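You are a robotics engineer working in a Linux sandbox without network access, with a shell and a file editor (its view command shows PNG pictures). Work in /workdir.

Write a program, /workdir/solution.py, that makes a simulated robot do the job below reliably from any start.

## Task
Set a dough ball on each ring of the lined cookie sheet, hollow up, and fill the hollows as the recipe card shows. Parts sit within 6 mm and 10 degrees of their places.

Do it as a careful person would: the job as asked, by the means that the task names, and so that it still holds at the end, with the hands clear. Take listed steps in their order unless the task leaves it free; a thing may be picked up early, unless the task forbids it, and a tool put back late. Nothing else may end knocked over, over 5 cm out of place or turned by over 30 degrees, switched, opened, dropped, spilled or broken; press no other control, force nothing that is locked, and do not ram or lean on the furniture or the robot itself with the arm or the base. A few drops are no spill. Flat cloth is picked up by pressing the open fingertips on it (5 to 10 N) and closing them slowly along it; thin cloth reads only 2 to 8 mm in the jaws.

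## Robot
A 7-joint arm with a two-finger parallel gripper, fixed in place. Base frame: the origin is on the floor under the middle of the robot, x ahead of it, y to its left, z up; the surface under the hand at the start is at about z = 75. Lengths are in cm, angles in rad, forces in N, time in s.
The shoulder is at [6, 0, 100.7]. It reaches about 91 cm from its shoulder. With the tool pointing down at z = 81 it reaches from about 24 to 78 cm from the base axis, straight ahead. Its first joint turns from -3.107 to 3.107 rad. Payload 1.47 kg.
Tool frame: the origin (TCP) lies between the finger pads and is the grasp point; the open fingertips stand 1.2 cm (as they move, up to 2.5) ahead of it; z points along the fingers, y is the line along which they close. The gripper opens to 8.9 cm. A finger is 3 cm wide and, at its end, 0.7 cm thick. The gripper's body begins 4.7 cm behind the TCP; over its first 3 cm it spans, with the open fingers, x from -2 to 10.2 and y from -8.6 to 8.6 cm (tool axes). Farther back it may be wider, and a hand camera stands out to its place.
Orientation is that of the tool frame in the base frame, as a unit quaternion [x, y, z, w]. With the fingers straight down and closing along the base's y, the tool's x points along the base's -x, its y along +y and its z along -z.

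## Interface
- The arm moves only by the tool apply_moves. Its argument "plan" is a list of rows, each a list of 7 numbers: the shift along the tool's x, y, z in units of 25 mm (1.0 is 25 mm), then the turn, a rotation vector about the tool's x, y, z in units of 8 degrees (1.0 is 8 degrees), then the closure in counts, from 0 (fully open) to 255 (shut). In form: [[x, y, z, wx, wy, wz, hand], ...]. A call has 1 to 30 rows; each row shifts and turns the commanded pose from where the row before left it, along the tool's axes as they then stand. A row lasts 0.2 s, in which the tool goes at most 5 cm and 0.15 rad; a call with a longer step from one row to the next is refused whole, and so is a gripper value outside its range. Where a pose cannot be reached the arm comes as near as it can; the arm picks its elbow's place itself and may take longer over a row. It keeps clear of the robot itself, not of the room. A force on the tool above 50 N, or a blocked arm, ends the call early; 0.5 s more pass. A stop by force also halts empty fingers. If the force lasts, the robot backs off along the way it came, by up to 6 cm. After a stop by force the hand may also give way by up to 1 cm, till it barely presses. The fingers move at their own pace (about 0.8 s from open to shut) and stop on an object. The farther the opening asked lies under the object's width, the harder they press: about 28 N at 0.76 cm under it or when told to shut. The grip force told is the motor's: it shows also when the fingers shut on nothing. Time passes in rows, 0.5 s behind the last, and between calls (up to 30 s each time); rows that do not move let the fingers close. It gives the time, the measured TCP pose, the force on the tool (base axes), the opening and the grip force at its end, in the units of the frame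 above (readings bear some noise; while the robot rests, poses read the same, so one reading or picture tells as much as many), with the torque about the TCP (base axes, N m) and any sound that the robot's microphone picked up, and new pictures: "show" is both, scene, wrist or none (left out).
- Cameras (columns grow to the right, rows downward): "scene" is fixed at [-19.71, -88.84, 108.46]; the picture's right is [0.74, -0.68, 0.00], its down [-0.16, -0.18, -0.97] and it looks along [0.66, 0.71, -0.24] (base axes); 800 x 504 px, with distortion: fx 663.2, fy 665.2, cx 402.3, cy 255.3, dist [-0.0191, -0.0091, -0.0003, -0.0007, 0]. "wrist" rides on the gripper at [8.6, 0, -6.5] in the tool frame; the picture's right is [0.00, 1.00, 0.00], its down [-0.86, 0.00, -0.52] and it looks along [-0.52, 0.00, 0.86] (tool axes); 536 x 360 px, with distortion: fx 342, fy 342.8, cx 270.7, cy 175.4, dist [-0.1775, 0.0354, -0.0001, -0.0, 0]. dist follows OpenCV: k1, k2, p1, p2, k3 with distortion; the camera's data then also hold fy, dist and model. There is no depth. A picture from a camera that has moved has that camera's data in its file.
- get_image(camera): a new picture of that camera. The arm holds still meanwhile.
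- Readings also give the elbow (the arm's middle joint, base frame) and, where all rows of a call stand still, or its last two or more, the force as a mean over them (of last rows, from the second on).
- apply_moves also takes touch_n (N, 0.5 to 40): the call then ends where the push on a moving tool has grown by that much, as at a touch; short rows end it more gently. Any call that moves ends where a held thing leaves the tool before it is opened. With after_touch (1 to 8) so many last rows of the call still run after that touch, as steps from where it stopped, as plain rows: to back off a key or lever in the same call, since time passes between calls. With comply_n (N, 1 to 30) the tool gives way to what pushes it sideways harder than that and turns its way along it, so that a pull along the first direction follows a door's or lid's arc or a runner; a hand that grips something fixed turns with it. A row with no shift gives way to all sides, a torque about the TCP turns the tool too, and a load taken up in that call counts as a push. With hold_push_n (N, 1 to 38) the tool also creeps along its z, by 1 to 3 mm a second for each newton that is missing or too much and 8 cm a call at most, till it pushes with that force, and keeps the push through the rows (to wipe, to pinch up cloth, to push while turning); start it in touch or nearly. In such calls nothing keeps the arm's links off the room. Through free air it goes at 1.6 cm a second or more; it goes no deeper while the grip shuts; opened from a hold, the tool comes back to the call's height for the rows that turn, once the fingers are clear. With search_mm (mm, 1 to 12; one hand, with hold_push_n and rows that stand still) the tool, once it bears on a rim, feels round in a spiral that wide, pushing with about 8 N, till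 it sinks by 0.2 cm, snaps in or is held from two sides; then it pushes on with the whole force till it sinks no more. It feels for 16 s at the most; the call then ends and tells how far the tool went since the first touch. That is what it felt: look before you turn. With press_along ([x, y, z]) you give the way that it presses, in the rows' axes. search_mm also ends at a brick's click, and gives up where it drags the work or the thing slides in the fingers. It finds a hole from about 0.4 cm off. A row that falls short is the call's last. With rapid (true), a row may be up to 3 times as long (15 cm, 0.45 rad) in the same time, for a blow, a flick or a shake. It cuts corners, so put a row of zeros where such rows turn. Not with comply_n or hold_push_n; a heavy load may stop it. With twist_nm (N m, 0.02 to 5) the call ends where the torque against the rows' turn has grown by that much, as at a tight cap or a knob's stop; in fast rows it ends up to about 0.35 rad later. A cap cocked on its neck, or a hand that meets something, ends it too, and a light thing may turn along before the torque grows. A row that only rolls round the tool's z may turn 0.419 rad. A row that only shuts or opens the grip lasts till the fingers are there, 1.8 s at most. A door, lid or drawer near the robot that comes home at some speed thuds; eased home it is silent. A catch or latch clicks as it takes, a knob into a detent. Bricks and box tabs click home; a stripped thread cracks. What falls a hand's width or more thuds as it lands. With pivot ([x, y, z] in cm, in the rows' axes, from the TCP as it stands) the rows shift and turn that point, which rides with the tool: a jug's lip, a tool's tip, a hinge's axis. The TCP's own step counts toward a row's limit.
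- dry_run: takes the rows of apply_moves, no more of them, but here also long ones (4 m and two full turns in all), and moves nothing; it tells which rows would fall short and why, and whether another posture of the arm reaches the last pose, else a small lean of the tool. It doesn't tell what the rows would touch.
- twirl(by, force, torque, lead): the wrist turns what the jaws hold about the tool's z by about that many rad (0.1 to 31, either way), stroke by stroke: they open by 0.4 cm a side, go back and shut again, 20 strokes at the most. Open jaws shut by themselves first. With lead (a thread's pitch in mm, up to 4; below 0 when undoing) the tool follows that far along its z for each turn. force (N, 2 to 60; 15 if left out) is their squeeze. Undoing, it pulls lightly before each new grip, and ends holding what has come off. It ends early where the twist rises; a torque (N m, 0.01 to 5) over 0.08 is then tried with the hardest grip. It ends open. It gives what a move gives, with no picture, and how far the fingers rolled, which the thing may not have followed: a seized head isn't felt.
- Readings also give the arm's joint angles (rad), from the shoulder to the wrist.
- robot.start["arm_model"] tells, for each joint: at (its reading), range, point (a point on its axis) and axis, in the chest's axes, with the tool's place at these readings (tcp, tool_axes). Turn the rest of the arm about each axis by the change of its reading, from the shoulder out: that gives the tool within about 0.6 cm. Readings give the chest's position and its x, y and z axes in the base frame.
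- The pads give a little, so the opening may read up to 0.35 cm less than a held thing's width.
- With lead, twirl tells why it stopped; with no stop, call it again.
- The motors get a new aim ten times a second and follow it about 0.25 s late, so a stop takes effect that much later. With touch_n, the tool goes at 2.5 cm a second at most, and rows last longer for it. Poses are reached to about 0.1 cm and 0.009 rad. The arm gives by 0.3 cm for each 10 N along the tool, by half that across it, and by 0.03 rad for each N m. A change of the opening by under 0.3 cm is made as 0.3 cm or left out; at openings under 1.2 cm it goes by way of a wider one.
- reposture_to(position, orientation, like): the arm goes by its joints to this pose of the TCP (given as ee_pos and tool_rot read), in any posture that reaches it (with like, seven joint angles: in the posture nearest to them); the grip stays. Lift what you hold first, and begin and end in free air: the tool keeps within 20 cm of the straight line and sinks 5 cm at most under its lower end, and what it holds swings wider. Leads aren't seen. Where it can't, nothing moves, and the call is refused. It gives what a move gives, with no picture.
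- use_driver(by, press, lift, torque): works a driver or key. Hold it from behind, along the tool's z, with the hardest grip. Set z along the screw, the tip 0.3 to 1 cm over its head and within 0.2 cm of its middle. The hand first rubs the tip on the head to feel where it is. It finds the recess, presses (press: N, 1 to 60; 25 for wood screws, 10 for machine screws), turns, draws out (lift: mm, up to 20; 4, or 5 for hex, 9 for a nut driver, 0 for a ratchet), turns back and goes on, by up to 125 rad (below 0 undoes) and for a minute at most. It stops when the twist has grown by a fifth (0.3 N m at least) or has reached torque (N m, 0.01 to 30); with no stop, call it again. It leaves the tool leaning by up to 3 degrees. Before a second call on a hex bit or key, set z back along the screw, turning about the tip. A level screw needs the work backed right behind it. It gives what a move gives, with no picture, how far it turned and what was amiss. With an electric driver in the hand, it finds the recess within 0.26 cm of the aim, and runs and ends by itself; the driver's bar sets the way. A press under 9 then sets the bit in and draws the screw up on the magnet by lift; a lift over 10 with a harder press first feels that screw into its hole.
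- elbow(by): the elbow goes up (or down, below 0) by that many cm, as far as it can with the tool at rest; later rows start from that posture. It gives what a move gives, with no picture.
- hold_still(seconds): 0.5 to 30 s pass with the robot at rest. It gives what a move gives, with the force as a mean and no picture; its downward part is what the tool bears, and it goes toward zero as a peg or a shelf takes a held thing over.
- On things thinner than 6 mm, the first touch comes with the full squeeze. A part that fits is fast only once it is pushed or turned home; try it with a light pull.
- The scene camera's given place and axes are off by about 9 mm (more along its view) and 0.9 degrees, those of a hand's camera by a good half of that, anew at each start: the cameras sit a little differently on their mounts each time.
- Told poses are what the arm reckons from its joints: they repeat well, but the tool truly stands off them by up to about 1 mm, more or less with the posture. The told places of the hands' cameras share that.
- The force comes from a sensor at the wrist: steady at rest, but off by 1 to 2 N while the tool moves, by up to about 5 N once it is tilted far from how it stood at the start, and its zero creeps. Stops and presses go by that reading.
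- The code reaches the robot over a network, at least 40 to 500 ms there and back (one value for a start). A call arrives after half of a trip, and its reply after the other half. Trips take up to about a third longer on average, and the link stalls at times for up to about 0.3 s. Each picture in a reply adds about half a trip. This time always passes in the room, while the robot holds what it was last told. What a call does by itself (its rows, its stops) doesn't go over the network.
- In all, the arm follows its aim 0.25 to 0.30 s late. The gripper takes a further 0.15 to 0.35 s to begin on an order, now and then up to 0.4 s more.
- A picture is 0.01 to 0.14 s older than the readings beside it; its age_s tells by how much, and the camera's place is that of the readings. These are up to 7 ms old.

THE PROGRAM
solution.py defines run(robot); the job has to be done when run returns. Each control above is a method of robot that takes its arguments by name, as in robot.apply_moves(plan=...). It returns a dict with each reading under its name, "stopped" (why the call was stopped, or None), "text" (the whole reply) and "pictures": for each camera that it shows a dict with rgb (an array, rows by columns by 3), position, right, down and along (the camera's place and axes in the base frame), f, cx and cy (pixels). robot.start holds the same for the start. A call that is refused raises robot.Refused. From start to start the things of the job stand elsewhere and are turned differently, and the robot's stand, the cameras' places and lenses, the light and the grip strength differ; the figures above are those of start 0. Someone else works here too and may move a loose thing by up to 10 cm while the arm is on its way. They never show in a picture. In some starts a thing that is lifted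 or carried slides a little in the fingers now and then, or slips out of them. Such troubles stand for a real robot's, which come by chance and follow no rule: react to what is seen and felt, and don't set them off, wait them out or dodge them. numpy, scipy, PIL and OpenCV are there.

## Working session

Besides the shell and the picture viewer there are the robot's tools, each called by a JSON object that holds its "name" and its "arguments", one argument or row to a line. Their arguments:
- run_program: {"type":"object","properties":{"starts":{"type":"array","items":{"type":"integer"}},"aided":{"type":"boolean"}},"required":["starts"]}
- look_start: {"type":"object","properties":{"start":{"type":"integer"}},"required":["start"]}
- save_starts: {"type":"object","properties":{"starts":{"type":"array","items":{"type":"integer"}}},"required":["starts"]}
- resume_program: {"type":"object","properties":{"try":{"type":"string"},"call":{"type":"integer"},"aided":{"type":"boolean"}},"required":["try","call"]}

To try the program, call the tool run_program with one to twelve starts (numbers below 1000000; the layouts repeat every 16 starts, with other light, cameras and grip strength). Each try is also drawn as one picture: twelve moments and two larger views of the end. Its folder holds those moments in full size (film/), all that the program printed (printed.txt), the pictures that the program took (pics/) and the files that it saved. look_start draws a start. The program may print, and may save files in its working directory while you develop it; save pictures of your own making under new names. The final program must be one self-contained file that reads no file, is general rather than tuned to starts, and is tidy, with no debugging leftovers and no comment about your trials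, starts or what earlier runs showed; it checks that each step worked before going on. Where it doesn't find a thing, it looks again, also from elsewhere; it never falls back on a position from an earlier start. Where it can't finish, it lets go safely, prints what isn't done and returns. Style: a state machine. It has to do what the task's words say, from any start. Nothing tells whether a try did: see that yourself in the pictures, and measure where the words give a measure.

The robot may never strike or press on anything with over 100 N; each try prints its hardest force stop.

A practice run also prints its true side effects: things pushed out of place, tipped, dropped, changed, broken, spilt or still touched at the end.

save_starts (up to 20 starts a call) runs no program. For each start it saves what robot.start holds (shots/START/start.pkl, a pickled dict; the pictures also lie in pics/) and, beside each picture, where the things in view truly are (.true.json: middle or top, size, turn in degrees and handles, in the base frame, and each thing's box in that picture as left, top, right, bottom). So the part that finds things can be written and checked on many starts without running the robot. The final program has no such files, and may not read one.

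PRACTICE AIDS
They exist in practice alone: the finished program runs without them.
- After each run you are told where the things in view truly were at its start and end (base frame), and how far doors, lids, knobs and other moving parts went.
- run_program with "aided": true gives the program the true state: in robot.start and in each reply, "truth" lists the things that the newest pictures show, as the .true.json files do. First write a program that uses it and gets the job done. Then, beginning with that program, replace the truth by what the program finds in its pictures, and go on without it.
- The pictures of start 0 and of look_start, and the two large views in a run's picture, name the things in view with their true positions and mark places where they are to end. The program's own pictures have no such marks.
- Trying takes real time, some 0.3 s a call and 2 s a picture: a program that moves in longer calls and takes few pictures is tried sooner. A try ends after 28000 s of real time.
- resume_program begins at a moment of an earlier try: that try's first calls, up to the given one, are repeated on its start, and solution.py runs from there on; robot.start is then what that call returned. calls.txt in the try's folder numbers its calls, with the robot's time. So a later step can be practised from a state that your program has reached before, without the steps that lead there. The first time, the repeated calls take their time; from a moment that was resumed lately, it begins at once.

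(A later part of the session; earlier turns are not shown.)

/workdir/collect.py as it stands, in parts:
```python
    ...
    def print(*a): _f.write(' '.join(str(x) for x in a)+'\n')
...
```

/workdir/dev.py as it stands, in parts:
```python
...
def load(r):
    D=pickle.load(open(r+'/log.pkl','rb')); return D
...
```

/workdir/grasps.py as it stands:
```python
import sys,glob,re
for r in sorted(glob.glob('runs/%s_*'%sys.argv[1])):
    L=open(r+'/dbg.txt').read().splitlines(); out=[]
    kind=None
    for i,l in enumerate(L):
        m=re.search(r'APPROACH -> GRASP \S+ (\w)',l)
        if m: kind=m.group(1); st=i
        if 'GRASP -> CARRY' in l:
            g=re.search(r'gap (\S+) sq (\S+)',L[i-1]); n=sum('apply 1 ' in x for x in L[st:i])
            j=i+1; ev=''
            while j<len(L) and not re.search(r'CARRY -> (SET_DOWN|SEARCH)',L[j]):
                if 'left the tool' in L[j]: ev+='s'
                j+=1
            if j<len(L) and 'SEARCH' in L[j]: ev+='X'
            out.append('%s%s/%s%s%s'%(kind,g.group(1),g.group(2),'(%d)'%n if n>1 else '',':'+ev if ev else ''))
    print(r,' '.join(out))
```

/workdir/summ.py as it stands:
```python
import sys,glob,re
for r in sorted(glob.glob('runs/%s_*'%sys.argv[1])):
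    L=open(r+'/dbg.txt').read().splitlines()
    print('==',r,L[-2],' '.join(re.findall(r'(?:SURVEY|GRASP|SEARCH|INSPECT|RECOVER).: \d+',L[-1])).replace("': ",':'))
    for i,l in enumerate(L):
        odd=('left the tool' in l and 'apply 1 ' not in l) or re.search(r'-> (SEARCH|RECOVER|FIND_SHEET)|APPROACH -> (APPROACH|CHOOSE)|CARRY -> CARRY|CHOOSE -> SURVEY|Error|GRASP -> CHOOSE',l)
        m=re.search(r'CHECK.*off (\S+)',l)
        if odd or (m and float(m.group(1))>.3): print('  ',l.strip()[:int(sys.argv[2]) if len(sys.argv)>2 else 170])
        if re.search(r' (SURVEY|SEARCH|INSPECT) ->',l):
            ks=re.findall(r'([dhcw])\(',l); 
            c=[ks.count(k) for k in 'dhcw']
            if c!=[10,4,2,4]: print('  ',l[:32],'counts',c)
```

{"name": "run_program", "arguments": {
  "starts": [5,6,8,9],
  "aided": true
}}

```text
start 5: the program ran to its end; ended at 771 s after 413 calls; force stops 0; side effects: none; picture: runs/013_start5/film.png
truly, at the start (base frame, cm): lined cookie sheet middle [48.1, 27.6, 75.7], turned -45.0 degrees; thumbprint dough ball middle [33.0, 51.3, 77.2], turned 21.0 degrees; thumbprint dough ball middle [19.8, 41.8, 77.2], turned 49.0 degrees; thumbprint dough ball middle [18.6, 54.3, 77.2], turned 136.0 degrees; thumbprint dough ball middle [24.5, 33.2, 77.2], turned -24.0 degrees; thumbprint dough ball middle [25.9, 57.4, 77.2], turned 149.0 degrees; thumbprint dough ball middle [25.3, 48.2, 77.2], turned -13.0 degrees; thumbprint dough ball middle [20.4, 63.7, 77.2], turned 29.0 degrees; thumbprint dough ball middle [31.7, 43.4, 77.2], turned 41.0 degrees; thumbprint dough ball middle [12.7, 58.6, 77.2], turned 114.0 degrees; hazelnut middle [52.2, 5.1, 75.8], turned 23.0 degrees; candied cherry middle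 [73.8, 1.8, 76.6], turned -38.0 degrees; white chocolate drop middle [63.0, 7.6, 76.6], turned 87.0 degrees; white chocolate drop middle [78.5, 8.3, 75.8], turned 123.0 degrees; hazelnut middle [64.1, 13.8, 76.6], turned -171.0 degrees; candied cherry middle [56.5, 9.4, 75.8], turned 165.0 degrees
truly, at the end (base frame, cm): lined cookie sheet middle [48.1, 27.6, 75.7], turned -45.0 degrees; thumbprint dough ball middle [48.8, 17.8, 76.6], turned 3.0 degrees; thumbprint dough ball middle [47.4, 37.4, 76.6], turned -46.0 degrees; thumbprint dough ball middle [50.7, 25.0, 76.6], turned 48.0 degrees; thumbprint dough ball middle [45.5, 30.2, 76.6], turned 138.0 degrees; thumbprint dough ball middle [57.9, 26.9, 76.6], turned -57.0 degrees; thumbprint dough ball middle [43.6, 23.2, 76.6], turned 123.0 degrees; thumbprint dough ball middle [52.6, 32.3, 76.6], turned -65.0 degrees; thumbprint dough ball middle [38.3, 28.3, 76.6], turned -3.0 degrees; thumbprint dough ball middle [55.9, 19.9, 76.6], turned 48.0 degrees; thumbprint dough ball middle [40.2, 35.4, 76.6], turned 114.0 degrees; hazelnut middle [47.4, 37.3, 78.0], turned -63.0 degrees; candied cherry middle [43.6, 23.2, 78.0], turned -35.0 degrees; white chocolate drop middle [55.9, 19.9, 78.0], turned 87.0 degrees; white chocolate drop middle [57.6, 26.7, 78.0], turned 134.0 degrees; hazelnut middle [48.7, 17.9, 78.0], turned -174.0 degrees

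start 6: the program ran to its end; ended at 941 s after 415 calls; force stops 0; side effects: tp ball8 broken; picture: runs/013_start6/film.png
truly, at the start (base frame, cm): lined cookie sheet middle [44.3, -25.0, 75.7], turned -90.0 degrees; thumbprint dough ball middle [29.2, 21.9, 76.9], turned -160.0 degrees; thumbprint dough ball middle [33.7, 12.0, 77.2], turned -41.0 degrees; thumbprint dough ball middle [33.9, 5.1, 77.2], turned 6.0 degrees; thumbprint dough ball middle [40.3, 19.1, 77.2], turned 53.0 degrees; thumbprint dough ball middle [33.5, -4.2, 77.2], turned -165.0 degrees; thumbprint dough ball middle [40.5, 12.2, 77.2], turned 147.0 degrees; thumbprint dough ball middle [40.8, 5.3, 77.2], turned -166.0 degrees; thumbprint dough ball middle [47.1, 19.2, 77.2], turned 100.0 degrees; thumbprint dough ball middle [47.4, -3.9, 77.2], turned 70.0 degrees; thumbprint dough ball middle [48.1, 3.2, 77.2], turned -70.0 degrees; hazelnut middle [33.8, -51.7, 76.6], turned 136.0 degrees; candied cherry middle [35.7, -66.1, 75.8], turned -152.0 degrees; white chocolate drop middle [48.3, -65.2, 75.8], turned -22.0 degrees; white chocolate drop middle [41.5, -61.4, 76.6], turned 13.0 degrees; hazelnut middle [47.8, -51.5, 75.7], turned -64.0 degrees
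truly, at the end (base frame, cm): lined cookie sheet middle [44.3, -25.0, 75.7], turned -90.0 degrees; thumbprint dough ball middle [44.5, -14.0, 76.6], turned 149.0 degrees; thumbprint dough ball middle [44.3, -21.3, 76.6], turned -42.0 degrees; thumbprint dough ball middle [50.8, -25.0, 76.6], turned -1.0 degrees; thumbprint dough ball middle [50.7, -17.6, 76.6], turned 28.0 degrees; thumbprint dough ball middle [50.7, -32.5, 76.6], turned 145.0 degrees; thumbprint dough ball middle [37.9, -25.0, 76.6], turned 130.0 degrees; thumbprint dough ball middle [44.4, -28.6, 76.6], turned -165.0 degrees; thumbprint dough ball middle [38.0, -17.6, 76.6], turned 79.0 degrees; thumbprint dough ball middle [44.3, -36.1, 76.6], turned 66.0 degrees; thumbprint dough ball middle [38.0, -32.5, 76.6], turned -75.0 degrees; hazelnut middle [44.4, -28.8, 78.0], turned 135.0 degrees; candied cherry middle [50.7, -24.9, 78.0], turned 153.0 degrees; white chocolate drop middle [50.8, -32.3, 78.0], turned -86.0 degrees; white chocolate drop middle [44.3, -14.1, 78.0], turned 13.0 degrees; hazelnut middle [50.5, -17.6, 77.9], turned -79.0 degrees

start 8: the program ran to its end; ended at 824 s after 433 calls; force stops 0; side effects: none; picture: runs/013_start8/film.png
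truly, at the start (base frame, cm): lined cookie sheet middle [55.1, 27.6, 75.7], turned -45.0 degrees; thumbprint dough ball middle [10.4, 52.1, 76.5], turned -12.0 degrees; thumbprint dough ball middle [22.0, 46.7, 77.2], turned 2.0 degrees; thumbprint dough ball middle [45.2, 49.0, 76.8], turned -99.0 degrees; thumbprint dough ball middle [22.0, 56.5, 77.2], turned 96.0 degrees; thumbprint dough ball middle [25.2, 37.6, 76.8], turned -121.0 degrees; thumbprint dough ball middle [34.3, 60.8, 76.6], turned -125.0 degrees; thumbprint dough ball middle [33.0, 36.1, 77.2], turned -142.0 degrees; thumbprint dough ball middle [36.6, 41.8, 77.2], turned -29.0 degrees; thumbprint dough ball middle [36.6, 51.6, 77.2], turned 18.0 degrees; hazelnut middle [59.6, 7.3, 75.7], turned 49.0 degrees; candied cherry middle [65.8, -5.4, 75.8], turned 174.0 degrees; white chocolate drop middle [82.0, -7.1, 75.8], turned 32.0 degrees; white chocolate drop middle [77.7, 12.1, 75.8], turned 80.0 degrees; hazelnut middle [69.3, -7.9, 75.7], turned 5.0 degrees; candied cherry middle [73.8, 2.5, 76.6], turned -29.0 degrees
truly, at the end (base frame, cm): lined cookie sheet middle [55.1, 27.6, 75.7], turned -45.0 degrees; thumbprint dough ball middle [47.2, 35.5, 76.6], turned -10.0 degrees; thumbprint dough ball middle [50.6, 23.1, 76.6], turned -24.0 degrees; thumbprint dough ball middle [56.1, 18.0, 76.6], turned 41.0 degrees; thumbprint dough ball middle [54.4, 37.4, 76.6], turned 153.0 degrees; thumbprint dough ball middle [59.7, 32.1, 76.6], turned -157.0 degrees; thumbprint dough ball middle [52.6, 30.2, 76.6], turned -158.0 degrees; thumbprint dough ball middle [64.9, 26.9, 76.6], turned 143.0 degrees; thumbprint dough ball middle [45.4, 28.2, 76.6], turned 158.0 degrees; thumbprint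 dough ball middle [63.0, 19.7, 76.6], turned -19.0 degrees; thumbprint dough ball middle [57.7, 24.9, 76.6], turned 17.0 degrees; hazelnut middle [54.3, 37.1, 77.9], turned 124.0 degrees; candied cherry middle [50.6, 23.0, 78.0], turned 177.0 degrees; white chocolate drop middle [62.7, 19.8, 78.0], turned 32.0 degrees; white chocolate drop middle [45.4, 28.2, 78.0], turned 95.0 degrees; hazelnut middle [52.5, 30.2, 77.9], turned 12.0 degrees

start 9: the program ran to its end; ended at 876 s after 445 calls; force stops 0; side effects: none; picture: runs/013_start9/film.png
truly, at the start (base frame, cm): lined cookie sheet middle [43.5, -9.5, 75.7], turned -90.0 degrees; thumbprint dough ball middle [29.4, 36.0, 76.7], turned 78.0 degrees; thumbprint dough ball middle [30.2, 28.9, 76.9], turned 42.0 degrees; thumbprint dough ball middle [34.5, 17.4, 77.2], turned 166.0 degrees; thumbprint dough ball middle [39.9, 29.1, 77.2], turned -179.0 degrees; thumbprint dough ball middle [43.8, 37.3, 77.2], turned -147.0 degrees; thumbprint dough ball middle [48.2, 19.1, 77.2], turned -9.0 degrees; thumbprint dough ball middle [52.1, 27.4, 76.8], turned 103.0 degrees; thumbprint dough ball middle [52.1, 35.2, 76.8], turned 12.0 degrees; thumbprint dough ball middle [41.1, 14.7, 77.2], turned -74.0 degrees; thumbprint dough ball middle [47.9, 12.8, 77.2], turned -100.0 degrees; hazelnut middle [46.9, -37.6, 76.6], turned -88.0 degrees; candied cherry middle [30.3, -28.0, 75.8], turned 12.0 degrees; white chocolate drop middle [43.4, -27.9, 75.8], turned -162.0 degrees; white chocolate drop middle [36.5, -28.2, 75.8], turned -69.0 degrees; hazelnut middle [32.6, -50.8, 75.8], turned 34.0 degrees
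truly, at the end (base frame, cm): lined cookie sheet middle [43.5, -9.5, 75.7], turned -90.0 degrees; thumbprint dough ball middle [43.5, 1.6, 76.6], turned 40.0 degrees; thumbprint dough ball middle [43.5, -5.8, 76.6], turned 56.0 degrees; thumbprint dough ball middle [43.7, -13.0, 76.6], turned 171.0 degrees; thumbprint dough ball middle [50.0, -9.4, 76.6], turned 5.0 degrees; thumbprint dough ball middle [50.0, -2.1, 76.6], turned -2.0 degrees; thumbprint dough ball middle [37.0, -16.9, 76.6], turned -29.0 degrees; thumbprint dough ball middle [37.1, -9.5, 76.6], turned -57.0 degrees; thumbprint dough ball middle [37.1, -2.1, 76.6], turned -16.0 degrees; thumbprint dough ball middle [50.0, -16.9, 76.6], turned -108.0 degrees; thumbprint dough ball middle [43.4, -20.6, 76.6], turned -86.0 degrees; hazelnut middle [43.7, -13.1, 78.0], turned -89.0 degrees; candied cherry middle [37.1, -9.4, 78.0], turned 6.0 degrees; white chocolate drop middle [37.1, -2.2, 78.0], turned -167.0 degrees; white chocolate drop middle [43.5, -20.6, 78.0], turned -68.0 degrees; hazelnut middle [50.0, -2.0, 78.0], turned -9.0 degrees
```

```bash
cd /workdir; N=$(ls runs | tail -1 | cut -c1-3); python summ.py $N 170; python grasps.py $N
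```

```text
== runs/013_start5 elbow (110.5, 357, [-0.037, 1.059, -0.052, 0.963, 0.054, 1.122, 0.724]) squeeze {'dough ball': 6.6, 'white drop': 12.5, 'hazelnut': 7.6, 'cherry': 6.0} SURVEY:1 GRASP:21 SEARCH:1 INSPECT:1 RECOVER:0
   #102 t=200 APPROACH -> SEARCH (0.0s) dough ball [25.35 48.24 77.2 ] uv [-30.7  -1.5] tilt 0 goal [3.7 0. ] off 34.43  | swing -5.90 lean 0.00 gap 5.7 offs [0.   0.   1.78
   #209 t=404 CHECK -> CHOOSE (0.0s) dough ball [47.82 37.4  76.6 ] uv [-7.15  6.73] tilt 0 goal [-7.4  6.4] off 0.41 err [ 0.12 -0.    0.  ] tilt 0
== runs/013_start6 elbow (108.5, 278, [-0.922, 1.131, -0.147, 0.941, 0.178, 0.764, 0.04]) squeeze {'dough ball': 10.6, 'hazelnut': 11.2, 'white drop': 13.1, 'cherry': 11.0} SURVEY:1 GRASP:20 SEARCH:2 INSPECT:1 RECOVER:0
   #52 t=119 SURVEY -> CHOOSE (7.2s counts [10, 5, 2, 4]
   #54 t=128 APPROACH -> SEARCH (0.1s) dough ball [47.23 -3.93 77.2 ] uv [-20.93   2.99] tilt 0 goal [11.1  0. ] off 32.17  | swing -5.58 lean 0.00 gap 5.7 offs [0.   0.   1
   #65 t=157 SEARCH -> CHOOSE (2.8s counts [10, 5, 2, 4]
   #231 t=526 APPROACH -> SEARCH (1.0s) hazelnut [ 44.23 -13.77  78.  ] uv [-11.1  -0. ] tilt 0 goal [-3.7 -0. ] off 7.40  | swing -3.82 lean 0.00 gap 3.0 offs [0.   0.   2.
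   #387 t=870 CHECK -> CHOOSE (0.1s) hazelnut [ 50.2  -17.49  78.  ] uv [-7.38  5.97] tilt 0 goal [-7.3  6.4] off 0.40 err [-0.3   0.11  0.1 ] tilt 97
== runs/013_start8 elbow (108.3, 266, [-0.101, 1.136, 0.014, 0.89, -0.016, 0.873, 0.126]) squeeze {'dough ball': 6.3, 'white drop': 13.7, 'hazelnut': 9.7, 'cherry': 5.4} SURVEY:1 GRASP:22 SEARCH:1 INSPECT:1 RECOVER:0
   #52 t=101 SURVEY -> CHOOSE (8.2s counts [10, 5, 2, 4]
   #86 t=169 APPROACH -> SEARCH (0.0s) dough ball [33.04 36.13 77.2 ] uv [-21.74  -9.55] tilt 0 goal [7.4 6.4] off 33.23  | swing -3.50 lean 0.00 gap 5.7 offs [0.   0.   1.7
   #97 t=192 SEARCH -> CHOOSE (2.4s counts [10, 5, 2, 4]
   #147 t=284 CHECK -> CHOOSE (0.0s) dough ball [60.04 32.45 76.6 ] uv [-0.04  6.93] tilt 0 goal [-0.   6.4] off 0.52 err [ 0.04 -0.05  0.  ] tilt 0
   #230 t=447 CHECK -> CHOOSE (0.0s) dough ball [45.52 28.53 76.6 ] uv [-7.54 -6.11] tilt 0 goal [-7.4 -6.4] off 0.33 err [ 0.02 -0.07  0.  ] tilt 0
   #432 t=818 INSPECT -> CHOOSE (4. counts [10, 5, 2, 4]
== runs/013_start9 elbow (115.4, 435, [1.403, -1.126, -1.107, 2.047, -0.737, 1.847, -2.058]) squeeze {'dough ball': 5.7, 'white drop': 10.3, 'hazelnut': 6.2, 'cherry': 5.4} SURVEY:1 GRASP:23 SEARCH:1 INSPECT:1 RECOVER:0
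   #133 t=272 CHECK -> CHOOSE (0.0s) dough ball [37.59 -9.32 76.6 ] uv [-0.14 -5.98] tilt 0 goal [-0.  -6.4] off 0.45 err [0.09 0.08 0.  ] tilt 0
   #173 apply 30 ee [34.06 18.67 82.32] F [-0.4, 0.6, -0.2] gap 3.39 sq 0.0 stopped in row 10: the held thing left the tool; the commanded pose is
   #174 t=349 CARRY -> SEARCH (0.1s)  | swing -1.58 lean 0.16 gap 5.7 offs [0.   0.   1.78] cost 4.45
   #218 t=440 CHECK -> CHOOSE (0.0s) dough ball [36.66 -1.78 76.6 ] uv [-7.68 -6.91] tilt 0 goal [-7.4 -6.4] off 0.57 err [0.06 0.02 0.  ] tilt 0
runs/013_start5 d3.72/4.8(2) d3.72/5.1(2) d3.72/5.5(2) d3.72/5.6(2) d3.72/6.1(2) d3.67/4.9(2) d3.72/5.8(2) d3.72/5.7(2) d3.75/5.7(2) d3.72/5.7(2) d3.72/5.5(2) w1.6/8.2(2) h1.6/6.9(2) w1.71/12.5(2) h1.57/6.5(2) c1.65/6.0(2) c1.6/4.3(2) h1.6/7.6(2) w1.6/7.9(2) h1.51/4.9(2) w1.6/7.7(2)
runs/013_start6 d3.6/3.2(6) d3.71/7.1(2) d3.71/6.6(2) d3.67/6.4(2) d3.71/5.3(2) d3.67/6.8(2) d3.67/6.1(2) d3.67/5.6(2) d3.67/6.8(2) d3.71/6.7(2) w1.55/10.8(2) h1.55/9.9(2) w1.55/10.3(2) h1.58/10.7(2) c1.66/10.2(2) c1.66/7.4(2) h1.55/10.8(2) w1.58/9.8(2) h1.58/9.8(2) w1.58/12.1(2)
runs/013_start8 d3.69/4.7(2) d3.72/5.5(2) d3.72/4.3(2) d3.72/4.6(2) d3.81/4.8(4) d3.69/4.7(2) d3.72/5.0(2) d3.69/4.8(2) d3.72/4.3(2) d3.72/5.5(2) d3.72/5.3(2) d3.69/4.4(2) w1.92/13.7(2) h1.56/6.6(2) h1.59/6.6(2) w1.59/8.9(2) c1.59/4.7(2) c1.65/4.7(2) h1.68/8.8(2) w1.56/7.1(2) w1.59/6.6(2) h1.65/7.3(2)
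runs/013_start9 d3.69/5.6(2) d3.72/4.9(2) d3.72/4.0(2) d3.69/5.2(2) d3.69/4.7(2) d3.63/4.7(2) d3.72/4.6(2) d3.6/3.4(2):sX d3.72/5.5(2) d3.72/4.5(2) d3.69/5.1(2) d3.72/4.8(2) d3.69/5.4(2) w1.65/7.3(2) h1.56/5.8(2) w1.59/7.1(2) h1.59/5.8(2) c1.59/5.1(2) c1.59/3.9(2) h1.59/5.8(2) w1.77/9.1(2) h1.59/5.9(2) w1.59/5.8(2)
```

```bash
cd /workdir && grep -n "" runs/013_start6/dbg.txt | sed -n '/#65 t/,/#101 t/p' | cut -c1-170; grep -A4 "#231 t" runs/013_start6/dbg.txt | cut -c1-600;  grep -B12 "#174 t" runs/013_start9/dbg.txt | cut -c1-170; for r in 5 6 8 9; do python - <<E
import pickle
s=pickle.load(open('shots/$r/start.pkl','rb')); print($r,s['finger_gap'],s['finger_force'],[k for k in s.keys()])
E
done
```

```text
6:#65 t=157 SEARCH -> CHOOSE (2.8s) d(-36.8,-10.8,77.20) d(-44.0,2.7,77.20) d(-37.1,-3.9,77.20) d(-44.0,-4.1,77.20) d(-46.8,-15.2,76.87) h(-46.9,-13.8,78.27) h(33.1,-11.6
7:#67 t=164 APPROACH -> GRASP (0.1s) dough ball [42.06 -0.14 77.2 ] uv [-24.73  -2.17] tilt 0 goal [11.1  0. ] off 35.89 err [-0.14  0.06  0.  ] tilt 0 | swing -4.86 lean
8:     #68 apply 5 ee [42.07 -0.12 82.13] F [-0.1, 0.2, 0.0] gap 5.69 sq 0.0  
9:     #69 apply 16 ee [42.14 -0.13 78.97] F [0.0, 0.0, -0.1] gap 5.69 sq 0.0  
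10:     #70 apply 1 ee [42.14 -0.13 79.05] F [-0.2, 0.1, 1.0] gap 3.56 sq 10.6  
11:     #71 apply 1 ee [42.11 -0.13 79.03] F [0.0, 0.0, 0.0] gap 4.46 sq 0.0 stopped in row 1: the held thing left the tool; the commanded pose is  
12:     #72 apply 1 ee [42.13 -0.12 78.97] F [-0.1, 0.2, 0.2] gap 3.71 sq 1.5 stopped in row 1: the held thing left the tool; the commanded pose is  
13:     #73 apply 1 ee [42.15 -0.12 78.97] F [0.1, 0.1, 0.0] gap 4.46 sq 0.1 stopped in row 1: the held thing left the tool; the commanded pose is  
14:     #74 apply 1 ee [42.15 -0.12 79.  ] F [0.0, -0.1, 0.5] gap 3.6 sq 3.4  
15:     #75 apply 1 ee [42.15 -0.12 79.  ] F [0.0, 0.1, 0.6] gap 3.6 sq 3.2  
16:#75 t=179 GRASP -> CARRY (0.0s) 
17:     #76 apply 6 ee [42.15 -0.16 82.28] F [0.1, 0.1, -0.4] gap 3.6 sq 2.9  
18:     #77 apply 20 ee [ 44.23 -35.96  82.22] F [0.1, 0.2, -0.3] gap 3.6 sq 2.9  
19:#78 t=186 CARRY -> SET_DOWN (0.1s)  | swing -4.14 lean 0.00 gap 5.7 offs [0.   0.   1.78] cost 0.00
20:     #79 apply 1 ee [ 44.23 -35.95  82.24] F [0.1, 0.1, -0.4] gap 3.6 sq 3.4  
21:     #80 apply 10 ee [ 44.23 -35.98  79.37] F [0.1, 0.1, -0.2] gap 3.6 sq 3.0  
22:     #81 apply 10 ee [ 44.24 -35.96  78.42] F [0.1, 0.1, -0.2] gap 3.6 sq 3.0  
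23:     #82 apply 1 ee [ 44.24 -35.96  78.43] F [0.0, 0.1, 0.1] gap 5.76 sq 0.1  
24:     #83 apply 4 ee [ 44.18 -35.97  80.84] F [0.1, 0.1, -0.1] gap 5.76 sq 0.1  
25:#83 t=197 SET_DOWN -> CHECK (0.0s) 
26:#85 t=199 CHECK -> CHOOSE (0.1s) dough ball [ 44.13 -35.91  76.6 ] uv [11.05 -0.09] tilt 0 goal [11.1  0. ] off 0.10 err [-0.17  0.19 -0.  ] tilt 0
27:#87 t=203 APPROACH -> GRASP (0.1s) dough ball [33.32 -4.16 77.2 ] uv [-20.7  -10.92] tilt 0 goal [7.4 6.4] off 33.01 err [-0.18  0.04  0.  ] tilt 0 | swing -4.78 lean 
28:     #88 apply 5 ee [33.31 -4.14 82.17] F [0.1, 0.3, -0.1] gap 5.76 sq 0.1  
29:     #89 apply 16 ee [33.34 -4.17 78.98] F [0.2, 0.0, 0.2] gap 5.76 sq 0.0  
30:     #90 apply 1 ee [33.37 -4.19 79.05] F [-0.7, 0.4, 3.2] gap 3.71 sq 6.3  
31:     #91 apply 1 ee [33.38 -4.19 79.05] F [-0.5, 0.3, 3.0] gap 3.71 sq 7.1  
32:#91 t=214 GRASP -> CARRY (0.0s) 
33:     #92 apply 6 ee [33.32 -4.18 82.33] F [0.2, 0.1, -0.3] gap 3.67 sq 5.9  
34:     #93 apply 23 ee [ 50.58 -32.25  82.34] F [0.1, -0.1, -0.2] gap 3.64 sq 5.8  
35:#94 t=222 CARRY -> SET_DOWN (0.1s)  | swing -5.26 lean 0.00 gap 5.7 offs [0.   0.   1.78] cost 0.04
36:     #95 apply 1 ee [ 50.56 -32.26  82.34] F [0.1, -0.1, -0.3] gap 3.64 sq 5.7  
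37:     #96 apply 10 ee [ 50.61 -32.3   79.5 ] F [0.3, 0.0, -0.2] gap 3.64 sq 6.1  
38:     #97 apply 10 ee [ 50.62 -32.33  78.67] F [0.0, 0.3, 0.4] gap 3.67 sq 5.8 stopped in row 10: the force on the tool changed by as much as was ask 
39:     #98 apply 1 ee [ 50.62 -32.33  78.67] F [0.3, 0.1, 0.2] gap 5.72 sq 0.1  
40:     #99 apply 4 ee [ 50.62 -32.31  81.14] F [0.2, 0.0, 0.0] gap 5.72 sq 0.1  
41:#99 t=233 SET_DOWN -> CHECK (0.0s) 
42:#101 t=235 CHECK -> CHOOSE (0.0s) dough ball [ 50.53 -32.28  76.6 ] uv [7.42 6.31] tilt 0 goal [7.4 6.4] off 0.10 err [-0.17  0.22 -0.  ] tilt 0
#231 t=526 APPROACH -> SEARCH (1.0s) hazelnut [ 44.23 -13.77  78.  ] uv [-11.1  -0. ] tilt 0 goal [-3.7 -0. ] off 7.40  | swing -3.82 lean 0.00 gap 3.0 offs [0.   0.   2.59] cost 3.63
#242 t=553 SEARCH -> CHOOSE (3.2s) h(33.1,-11.6,76.60) h(26.6,-10.5,76.60) h(20.0,-4.5,76.60) c(25.9,-2.1,76.60) c(40.9,-8.6,75.80) w(30.4,4.0,75.80) w(40.0,4.0,75.80) w(17.8,-13.6,75.80) w(36.3,-2.7,76.60) h(26.4,3.4,75.80) d(7.4,6.3,76.60) d(7.4,-6.3,76.60) d(11.0,-0.1,76.60) d(3.7,0.1,76.60) d(-7.3,-6.4,76.60) d(-10.9,0.1,76.60) d(0.1,-6.5,76.60) d(-7.3,6.3,76.60) d(-3.6,-0.0,76.60) d(0.0,6.5,76.60) N=20
#244 t=562 APPROACH -> GRASP (0.3s) white drop [ 48.2  -55.27  75.79] uv [30.4   3.99] tilt 0 goal [11.1 -0.1] off 19.76  | swing -5.34 lean 0.00 gap 3.1 offs [0.   0.   2.04] cost 0.00
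     #245 apply 5 ee [ 48.22 -55.24  81.02] F [0.7, -0.3, 0.2] gap 3.13 sq 0.2  
     #246 apply 16 ee [ 48.23 -55.27  77.79] F [0.5, -0.2, 0.1] gap 3.13 sq 0.0  
     #163 apply 4 ee [49.94 -9.41 80.92] F [-0.6, 0.3, 0.0] gap 5.76 sq 0.1  
#163 t=328 SET_DOWN -> CHECK (0.0s) 
#165 t=329 CHECK -> CHOOSE (0.0s) dough ball [50.06 -9.36 76.6 ] uv [-0.1   6.49] tilt 0 goal [0.  6.4] off 0.13 err [0.06 0.04 0.  ] tilt 0
#167 t=334 APPROACH -> GRASP (0.1s) dough ball [30.23 28.93 76.98] uv [-38.38 -13.35] tilt 46 goal [-3.7 -0. ] off 37.16 err [0.03 0.03 0.08] tilt 41 | swing -5.90 lean 0
     #168 apply 5 ee [30.27 28.92 81.88] F [-0.5, 0.0, 0.1] gap 5.76 sq 0.1  
     #169 apply 16 ee [30.31 28.87 78.68] F [-0.4, 0.1, 0.0] gap 5.76 sq 0.1  
     #170 apply 1 ee [30.29 28.86 78.71] F [-0.3, 0.2, 0.7] gap 3.6 sq 3.3  
     #171 apply 1 ee [30.29 28.86 78.71] F [-0.2, 0.2, 0.6] gap 3.6 sq 3.4  
#171 t=343 GRASP -> CARRY (0.0s) 
     #172 apply 6 ee [30.25 28.89 82.32] F [-0.8, 0.6, -0.5] gap 3.6 sq 3.2  
     #173 apply 30 ee [34.06 18.67 82.32] F [-0.4, 0.6, -0.2] gap 3.39 sq 0.0 stopped in row 10: the held thing left the tool; the commanded pose is 
     #174 apply 1 ee [34.09 18.66 82.33] F [-0.5, 0.5, -0.1] gap 3.12 sq 0.1  
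#174 t=349 CARRY -> SEARCH (0.1s)  | swing -1.58 lean 0.16 gap 5.7 offs [0.   0.   1.78] cost 4.45
5 8.88 0.0 ['stopped', 'text', 'clock', 'ee_pos', 'tool_rot', 'contact_force', 'torque', 'finger_gap', 'finger_force', 'joint angles', 'elbow', 'chest position', 'chest axes', 'pictures', 'arm_model']
6 8.89 0.0 ['stopped', 'text', 'clock', 'ee_pos', 'tool_rot', 'contact_force', 'torque', 'finger_gap', 'finger_force', 'joint angles', 'elbow', 'chest position', 'chest axes', 'pictures', 'arm_model']
8 8.88 0.1 ['stopped', 'text', 'clock', 'ee_pos', 'tool_rot', 'contact_force', 'torque', 'finger_gap', 'finger_force', 'joint angles', 'elbow', 'chest position', 'chest axes', 'pictures', 'arm_model']
9 8.88 0.0 ['stopped', 'text', 'clock', 'ee_pos', 'tool_rot', 'contact_force', 'torque', 'finger_gap', 'finger_force', 'joint angles', 'elbow', 'chest position', 'chest axes', 'pictures', 'arm_model']
```

```bash
cd /workdir && cat > solution.py <<'E'
import numpy as np
def run(robot):
    f=open('dbg.txt','w',buffering=1); seen=[]
    def cl(gap): return float(np.clip(255*(1-gap/8.9),0,255))
    def go(*gaps, wig=0):
        r=robot.apply_moves(plan=[[wig*(-1)**i,0,0,0,0,0,cl(g)] for i,g in enumerate(gaps)],show='none')
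        if r['stopped'] and not seen: seen.append(1); f.write(r['text'][:700]+'\n')
        return '%.2f/%.1f%s'%(r['finger_gap'],r['finger_force'],'!' if r['stopped'] else ''), r['clock']
    T=3.8
    ways={'direct':lambda:go(T),
          'two':lambda:(go(4.45),go(T))[1],
          'steps':lambda:go(4.73,4.42,4.11,T),
          'ramp':lambda:go(*np.linspace(4.7,T,10),wig=0.004),
          }
    out={k:[] for k in ways}; dur={}
    for k in range(14):
        for name,w in ways.items():
            go(5.7); t=go(5.7)[1]
            a,t2=w(); dur[name]=t2-t
            out[name].append(a+' '+go(T)[0])
    for k in ways: f.write('%s (%.1f s): '%(k,dur[k])+' | '.join(out[k])+'\n')
    go(5.7)
E
```

```text
(no output)
```

{"name": "resume_program", "arguments": {
  "try": "013_start6",
  "call": 69
}}

```text
start 6: the program ran to its end; ended at 550 s after 239 calls; force stops 0; side effects: none; picture: runs/014_start6/film.png
truly, at the start (base frame, cm): lined cookie sheet middle [44.3, -25.0, 75.7], turned -90.0 degrees; thumbprint dough ball middle [29.2, 21.9, 76.9], turned -160.0 degrees; thumbprint dough ball middle [33.7, 12.0, 77.2], turned -41.0 degrees; thumbprint dough ball middle [33.9, 5.1, 77.2], turned 6.0 degrees; thumbprint dough ball middle [40.3, 19.1, 77.2], turned 53.0 degrees; thumbprint dough ball middle [33.5, -4.2, 77.2], turned -165.0 degrees; thumbprint dough ball middle [40.5, 12.2, 77.2], turned 147.0 degrees; thumbprint dough ball middle [40.8, 5.3, 77.2], turned -166.0 degrees; thumbprint dough ball middle [47.1, 19.2, 77.2], turned 100.0 degrees; thumbprint dough ball middle [47.4, -3.9, 77.2], turned 70.0 degrees; thumbprint dough ball middle [48.1, 3.2, 77.2], turned -70.0 degrees; hazelnut middle [33.8, -51.7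, 76.6], turned 136.0 degrees; candied cherry middle [35.7, -66.1, 75.8], turned -152.0 degrees; white chocolate drop middle [48.3, -65.2, 75.8], turned -22.0 degrees; white chocolate drop middle [41.5, -61.4, 76.6], turned 13.0 degrees; hazelnut middle [47.8, -51.5, 75.7], turned -64.0 degrees
truly, at the end (base frame, cm): lined cookie sheet middle [44.3, -25.0, 75.7], turned -90.0 degrees; thumbprint dough ball middle [29.1, 21.9, 76.8], turned -160.0 degrees; thumbprint dough ball middle [33.7, 12.0, 77.2], turned -41.0 degrees; thumbprint dough ball middle [33.9, 5.1, 77.2], turned 6.0 degrees; thumbprint dough ball middle [40.3, 19.1, 77.2], turned 53.0 degrees; thumbprint dough ball middle [33.5, -4.2, 77.2], turned -165.0 degrees; thumbprint dough ball middle [40.6, 12.2, 77.2], turned 147.0 degrees; thumbprint dough ball middle [40.8, 5.4, 77.2], turned -166.0 degrees; thumbprint dough ball middle [42.6, -0.2, 77.2], turned 70.0 degrees; thumbprint dough ball middle [48.1, 3.2, 77.2], turned -70.0 degrees; hazelnut middle [33.8, -51.7, 76.6], turned 136.0 degrees; candied cherry middle [35.7, -66.1, 75.8], turned -152.0 degrees; white chocolate drop middle [48.3, -65.2, 75.8], turned -22.0 degrees; white chocolate drop middle [41.5, -61.4, 76.6], turned 13.0 degrees; hazelnut middle [47.8, -51.5, 75.7], turned -64.0 degrees; candied cherry middle [42.2, -51.0, 76.6], turned 73.0 degrees
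```

```bash
cd /workdir && cat $(ls -d runs/* | tail -1)/dbg.txt
```

```text
clock: 175.3
ee_pos: [42.15, -0.13, 78.95]
tool_rot: [-0.651, 0.759, 0.0, 0.001]
contact_force: [0.1, 0.1, 0.1]
mean force: [-0.23, 0.02, 0.65]
torque: [0.01, 0.01, 0.01]
finger_gap: 3.96
finger_force: 3.4
joint angles: [0.229, 0.002, -0.232, 2.641, 0.005, 0.497, 1.716]
elbow: [11.3, -0.0, 130.0]
joints allow a turn about the tool's z of: [1.222, -4.712]
chest position: [0.01, -0.01, 100.71]
chest axes: [[1.0, 0.0, 0.0], [0.0, 1.0, 0.0], [0.0, 0.0, 1.0]]
stopped in row 1: the held thing left the tool; the commanded pose is now the measured one
direct (1.6 s): 3.96/3.4! 3.82/3.2 | 3.89/2.4 3.89/2.2 | 3.96/0.7! 4.75/1.2! | 3.82/3.0 3.82/2.7 | 3.85/2.1 3.85/2.1 | 3.85/2.2 3.85/2.2 | 3.82/2.5 3.82/2.2 | 3.89/2.3 3.89/1.5 | 3.74/3.1 3.74/2.9 | 3.74/4.0 3.74/2.6 | 3.74/3.1 3.74/3.0 | 3.85/2.4 3.85/1.7 | 3.85/1.6 3.85/2.3 | 3.74/3.0 3.74/2.6
two (3.1 s): 3.89/2.4 3.89/2.2 | 3.67/16.5 3.92/4.2! | 3.85/2.2 3.85/2.5 | 3.85/2.3 3.85/1.7 | 3.85/2.1 3.85/2.5 | 3.96/0.9! 4.07/0.9! | 3.82/2.9 3.82/2.6 | 3.85/2.6 3.85/2.3 | 3.85/2.1 3.85/1.8 | 3.85/2.1 3.85/2.1 | 3.85/2.3 3.85/2.1 | 3.85/2.1 3.85/2.4 | 3.89/2.7! 3.89/1.5! | 3.85/1.6 3.85/2.6
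steps (2.8 s): 4.75/0.1! 3.89/2.9 | 3.96/0.8! 3.89/1.6! | 3.82/3.7 3.82/3.2 | 3.74/2.6 3.82/2.7 | 3.92/1.9! 3.96/2.4! | 3.89/2.9! 3.89/1.1 | 3.85/2.2 3.85/1.8 | 3.92/1.5! 3.82/3.5 | 3.67/12.8 3.92/2.1! | 3.67/14.1 3.92/1.5! | 3.85/2.3 3.85/2.7 | 3.92/1.5! 3.96/2.7 | 3.71/2.8 3.71/3.2 | 3.92/1.8! 4.03/5.8
ramp (3.6 s): 4.61/1.0! 3.89/2.0 | 3.71/3.5 3.74/3.5 | 4.00/4.7! 3.92/1.6! | 3.82/3.0 3.82/2.8 | 3.89/1.8! 3.89/1.7 | 3.85/2.1 3.85/1.5 | 3.56/0.2 3.53/18.7 | 3.85/1.5 3.85/1.7 | 3.85/2.4 3.85/2.2 | 3.85/2.1 3.85/1.7 | 3.82/2.7 3.82/2.6 | 3.74/2.9 3.82/2.3 | 3.85/1.8 3.85/2.7 | 3.71/3.4 3.71/3.7
```

```bash
cd /workdir && cat > solution.py <<'E'
import numpy as np
def run(robot):
    f=open('dbg.txt','w',buffering=1)
    def cl(gap): return float(np.clip(255*(1-gap/8.9),0,255))
    def go(g,wig=0): return robot.apply_moves(plan=[[wig,0,0,0,0,0,cl(g)]],show='none')
    r=robot.dry_run(plan=[[0,0,0,0,0,0,100]]); f.write(str(list(r.keys()))+'\n')
    fast=(lambda:robot.dry_run(plan=[[0,0,0,0,0,0,100]])) if 'finger_gap' in r else (lambda:robot.get_image(camera='wrist'))
    for k in range(7):
        go(7.5); go(7.5)
        r=go(3.9,wig=0.03*(-1)**k); t0=r['clock']; out=[]
        for i in range(14):
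            out.append('%.1f:%.2f/%.1f'%(r['clock']-t0,r['finger_gap'],r['finger_force'])); r=fast()
        f.write(' '.join(out)+'\n')
    go(5.7)
E
```

```text
(no output)
```

{"name": "resume_program", "arguments": {
  "try": "008_start5",
  "call": 69
}}

```text
start 5: the program crashed; ended at 149 s after 5 calls; force stops 0; side effects: tp ball4 is still touched; picture: runs/015_start5/film.png
truly, at the start (base frame, cm): lined cookie sheet middle [48.1, 27.6, 75.7], turned -45.0 degrees; thumbprint dough ball middle [33.0, 51.3, 77.2], turned 21.0 degrees; thumbprint dough ball middle [19.8, 41.8, 77.2], turned 49.0 degrees; thumbprint dough ball middle [18.6, 54.3, 77.2], turned 136.0 degrees; thumbprint dough ball middle [24.5, 33.2, 77.2], turned -24.0 degrees; thumbprint dough ball middle [25.9, 57.4, 77.2], turned 149.0 degrees; thumbprint dough ball middle [25.3, 48.2, 77.2], turned -13.0 degrees; thumbprint dough ball middle [20.4, 63.7, 77.2], turned 29.0 degrees; thumbprint dough ball middle [31.7, 43.4, 77.2], turned 41.0 degrees; thumbprint dough ball middle [12.7, 58.6, 77.2], turned 114.0 degrees; hazelnut middle [52.2, 5.1, 75.8], turned 23.0 degrees; candied cherry middle [73.8, 1.8, 76.6], turned -38.0 degrees; white chocolate drop middle [63.0, 7.6, 76.6], turned 87.0 degrees; white chocolate drop middle [78.5, 8.3, 75.8], turned 123.0 degrees; hazelnut middle [64.1, 13.8, 76.6], turned -171.0 degrees; candied cherry middle [56.5, 9.4, 75.8], turned 165.0 degrees
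truly, at the end (base frame, cm): lined cookie sheet middle [48.1, 27.6, 75.7], turned -45.0 degrees; thumbprint dough ball middle [33.0, 51.3, 77.2], turned 21.0 degrees; thumbprint dough ball middle [19.8, 41.8, 77.2], turned 49.0 degrees; thumbprint dough ball middle [18.6, 54.3, 77.2], turned 136.0 degrees; thumbprint dough ball middle [24.5, 33.2, 77.2], turned -24.0 degrees; thumbprint dough ball middle [25.9, 57.4, 77.2], turned 149.0 degrees; thumbprint dough ball middle [25.3, 48.2, 77.2], turned -13.0 degrees; thumbprint dough ball middle [20.4, 63.7, 77.2], turned 29.0 degrees; thumbprint dough ball middle [25.1, 41.6, 77.2], turned 43.0 degrees; hazelnut middle [52.2, 5.1, 75.8], turned 23.0 degrees; candied cherry middle [73.8, 1.8, 76.6], turned -38.0 degrees; white chocolate drop middle [63.0, 7.6, 76.6], turned 87.0 degrees; white chocolate drop middle [78.5, 8.3, 75.8], turned 123.0 degrees; hazelnut middle [64.1, 13.8, 76.6], turned -171.0 degrees; candied cherry middle [56.5, 9.4, 75.8], turned 165.0 degrees; hazelnut middle [65.1, -5.1, 76.6], turned -55.0 degrees
Traceback (most recent call last):
  File "solution.py", line 12, in run
    out.append('%.1f:%.2f/%.1f'%(r['clock']-t0,r['finger_gap'],r['finger_force'])); r=fast()
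                                 ~^^^^^^^^^
KeyError: 'clock'
```

```bash
cd /workdir && cat $(ls -d runs/* | tail -1)/dbg.txt
```

```text
['stopped', 'text', 'every row is in reach', 'pictures']
```

```bash
cd /workdir && cat > solution.py <<'E'
import numpy as np, pickle
def run(robot):
    f=open('dbg.txt','w',buffering=1)
    def cl(gap): return float(np.clip(255*(1-gap/8.9),0,255))
    def go(g,wig=0): return robot.apply_moves(plan=[[wig,0,0,0,0,0,cl(g)]],show='none')
    S=[]
    for k in range(6):
        go(7.5); go(7.5)
        r=go(3.9,wig=0.03*(-1)**k); t0=r['clock']; a='%.2f/%.1f'%(r['finger_gap'],r['finger_force']); ims=[]
        for i in range(12):
            r=robot.get_image(camera='wrist'); ims.append(r['pictures']['wrist']['rgb'])
        if k==0: f.write(str(list(r.keys()))+r['text'][:300]+'\n')
        r=go(3.9); f.write('%s then %.1f s %.2f/%.1f %s\n'%(a,r['clock']-t0,r['finger_gap'],r['finger_force'],r['stopped'])); S.append(ims)
    go(5.7); pickle.dump(S,open('seq.pkl','wb'))
E
```

```text
(no output)
```

{"name": "resume_program", "arguments": {
  "try": "008_start5",
  "call": 69
}}

```text
start 5: the program ran to its end; ended at 183 s after 97 calls; force stops 0; side effects: none; picture: runs/016_start5/film.png
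truly, at the start (base frame, cm): lined cookie sheet middle [48.1, 27.6, 75.7], turned -45.0 degrees; thumbprint dough ball middle [33.0, 51.3, 77.2], turned 21.0 degrees; thumbprint dough ball middle [19.8, 41.8, 77.2], turned 49.0 degrees; thumbprint dough ball middle [18.6, 54.3, 77.2], turned 136.0 degrees; thumbprint dough ball middle [24.5, 33.2, 77.2], turned -24.0 degrees; thumbprint dough ball middle [25.9, 57.4, 77.2], turned 149.0 degrees; thumbprint dough ball middle [25.3, 48.2, 77.2], turned -13.0 degrees; thumbprint dough ball middle [20.4, 63.7, 77.2], turned 29.0 degrees; thumbprint dough ball middle [31.7, 43.4, 77.2], turned 41.0 degrees; thumbprint dough ball middle [12.7, 58.6, 77.2], turned 114.0 degrees; hazelnut middle [52.2, 5.1, 75.8], turned 23.0 degrees; candied cherry middle [73.8, 1.8, 76.6], turned -38.0 degrees; white chocolate drop middle [63.0, 7.6, 76.6], turned 87.0 degrees; white chocolate drop middle [78.5, 8.3, 75.8], turned 123.0 degrees; hazelnut middle [64.1, 13.8, 76.6], turned -171.0 degrees; candied cherry middle [56.5, 9.4, 75.8], turned 165.0 degrees
truly, at the end (base frame, cm): lined cookie sheet middle [48.1, 27.6, 75.7], turned -45.0 degrees; thumbprint dough ball middle [33.0, 51.3, 77.2], turned 21.0 degrees; thumbprint dough ball middle [19.8, 41.8, 77.2], turned 49.0 degrees; thumbprint dough ball middle [18.6, 54.3, 77.2], turned 136.0 degrees; thumbprint dough ball middle [24.6, 33.2, 77.2], turned -22.0 degrees; thumbprint dough ball middle [25.9, 57.4, 77.2], turned 149.0 degrees; thumbprint dough ball middle [25.3, 48.2, 77.2], turned -13.0 degrees; thumbprint dough ball middle [20.4, 63.7, 77.2], turned 29.0 degrees; thumbprint dough ball middle [25.1, 41.6, 77.2], turned 43.0 degrees; hazelnut middle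 [52.2, 5.1, 75.8], turned 23.0 degrees; candied cherry middle [73.8, 1.8, 76.6], turned -38.0 degrees; white chocolate drop middle [63.0, 7.6, 76.6], turned 87.0 degrees; white chocolate drop middle [78.5, 8.3, 75.8], turned 123.0 degrees; hazelnut middle [64.1, 13.8, 76.6], turned -171.0 degrees; candied cherry middle [56.5, 9.4, 75.8], turned 165.0 degrees; hazelnut middle [65.1, -5.1, 76.6], turned -55.0 degrees
```

```bash
cd /workdir && R=$(ls -d runs/* | tail -1); cat $R/dbg.txt; python - <<E
import pickle,numpy as np,cv2
S=pickle.load(open('$R/seq.pkl','rb'))
cv2.imwrite('v/a.png',np.vstack([np.hstack([cv2.resize(im[170:360,150:400,::-1],None,fx=.5,fy=.5,interpolation=cv2.INTER_AREA) for im in ims]) for ims in S]))
E
```

```text
['stopped', 'text', 'taken', 'pictures']taken
3.95/2.0 then 2.3 s 4.00/2.0 None
3.95/2.0 then 2.2 s 3.95/1.7 None
3.92/2.5 then 2.3 s 3.92/2.7 None
3.95/1.7 then 2.3 s 3.95/2.0 None
3.95/2.2 then 2.3 s 3.95/1.9 None
4.00/1.7 then 2.4 s 3.95/1.6 None
```

View /workdir/v/a.png

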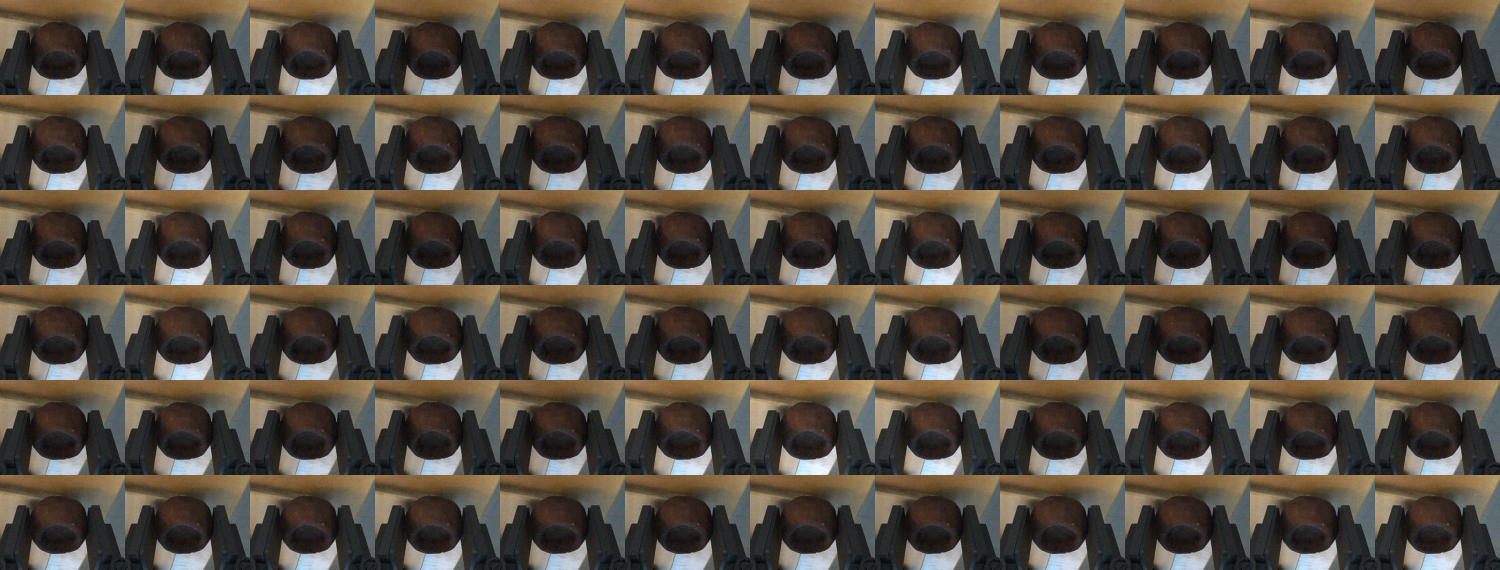

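```bash
cd /workdir && cat > solution.py <<'E'
import numpy as np
def run(robot):
    f=open('dbg.txt','w',buffering=1)
    def cl(gap): return float(np.clip(255*(1-gap/8.9),0,255))
    def go(*gaps, wig=0):
        r=robot.apply_moves(plan=[[wig*(-1)**i,0,0,0,0,0,cl(g)] for i,g in enumerate(gaps)],show='none')
        odd=r['stopped'] or r['finger_force']>4.5 or abs(r['finger_gap']-3.96)>.15
        return 'X' if odd else '.'
    T=3.9
    ways={'5.7 still':(5.7,lambda:go(T)),'7.5 still':(7.5,lambda:go(T)),
          '5.7 moving':(5.7,lambda:go(*[T]*6,wig=.03)),'7.5 moving':(7.5,lambda:go(*[T]*6,wig=.03)),}
    out={k:[] for k in ways}
    for k in range(20):
        for name,(g,w) in ways.items():
            go(g)
            out[name].append(w()+go(T))
    for k in ways: f.write('%s: '%k+' '.join(out[k])+'\n')
    go(5.7)
E
```

```text
(no output)
```

{"name": "resume_program", "arguments": {
  "try": "008_start5",
  "call": 69
}}

```text
start 5: the program ran to its end; ended at 477 s after 241 calls; force stops 0; side effects: none; picture: runs/017_start5/film.png
truly, at the start (base frame, cm): lined cookie sheet middle [48.1, 27.6, 75.7], turned -45.0 degrees; thumbprint dough ball middle [33.0, 51.3, 77.2], turned 21.0 degrees; thumbprint dough ball middle [19.8, 41.8, 77.2], turned 49.0 degrees; thumbprint dough ball middle [18.6, 54.3, 77.2], turned 136.0 degrees; thumbprint dough ball middle [24.5, 33.2, 77.2], turned -24.0 degrees; thumbprint dough ball middle [25.9, 57.4, 77.2], turned 149.0 degrees; thumbprint dough ball middle [25.3, 48.2, 77.2], turned -13.0 degrees; thumbprint dough ball middle [20.4, 63.7, 77.2], turned 29.0 degrees; thumbprint dough ball middle [31.7, 43.4, 77.2], turned 41.0 degrees; thumbprint dough ball middle [12.7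, 58.6, 77.2], turned 114.0 degrees; hazelnut middle [52.2, 5.1, 75.8], turned 23.0 degrees; candied cherry middle [73.8, 1.8, 76.6], turned -38.0 degrees; white chocolate drop middle [63.0, 7.6, 76.6], turned 87.0 degrees; white chocolate drop middle [78.5, 8.3, 75.8], turned 123.0 degrees; hazelnut middle [64.1, 13.8, 76.6], turned -171.0 degrees; candied cherry middle [56.5, 9.4, 75.8], turned 165.0 degrees
truly, at the end (base frame, cm): lined cookie sheet middle [48.1, 27.6, 75.7], turned -45.0 degrees; thumbprint dough ball middle [33.0, 51.3, 77.2], turned 21.0 degrees; thumbprint dough ball middle [19.8, 41.8, 77.2], turned 49.0 degrees; thumbprint dough ball middle [18.6, 54.3, 77.2], turned 136.0 degrees; thumbprint dough ball middle [23.7, 33.9, 77.2], turned -22.0 degrees; thumbprint dough ball middle [25.9, 57.4, 77.2], turned 149.0 degrees; thumbprint dough ball middle [25.3, 48.2, 77.2], turned -13.0 degrees; thumbprint dough ball middle [20.4, 63.7, 77.2], turned 29.0 degrees; thumbprint dough ball middle [25.1, 41.6, 77.2], turned 43.0 degrees; hazelnut middle [52.2, 5.1, 75.8], turned 23.0 degrees; candied cherry middle [73.8, 1.8, 76.6], turned -38.0 degrees; white chocolate drop middle [63.0, 7.6, 76.6], turned 87.0 degrees; white chocolate drop middle [78.5, 8.3, 75.8], turned 123.0 degrees; hazelnut middle [64.1, 13.8, 76.6], turned -171.0 degrees; candied cherry middle [56.5, 9.4, 75.8], turned 165.0 degrees; hazelnut middle [65.1, -5.1, 76.6], turned -55.0 degrees
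```

```bash
cd /workdir && cat $(ls -d runs/* | tail -1)/dbg.txt
```

```text
5.7 still: .. X. .. .. .. .. .. .. X. .. X. .. X. .X .. X. X. XX X. XX
7.5 still: .. .. .. X. X. X. X. .. .. X. X. .. X. .. .. X. .. .. X. ..
5.7 moving: X. .. .. .. .. .. X. X. X. X. .. X. X. .. .. X. .. X. X. ..
7.5 moving: .. .. X. X. X. X. .. .. .. .. X. .. .. X. .. .. X. .. .. X.
```

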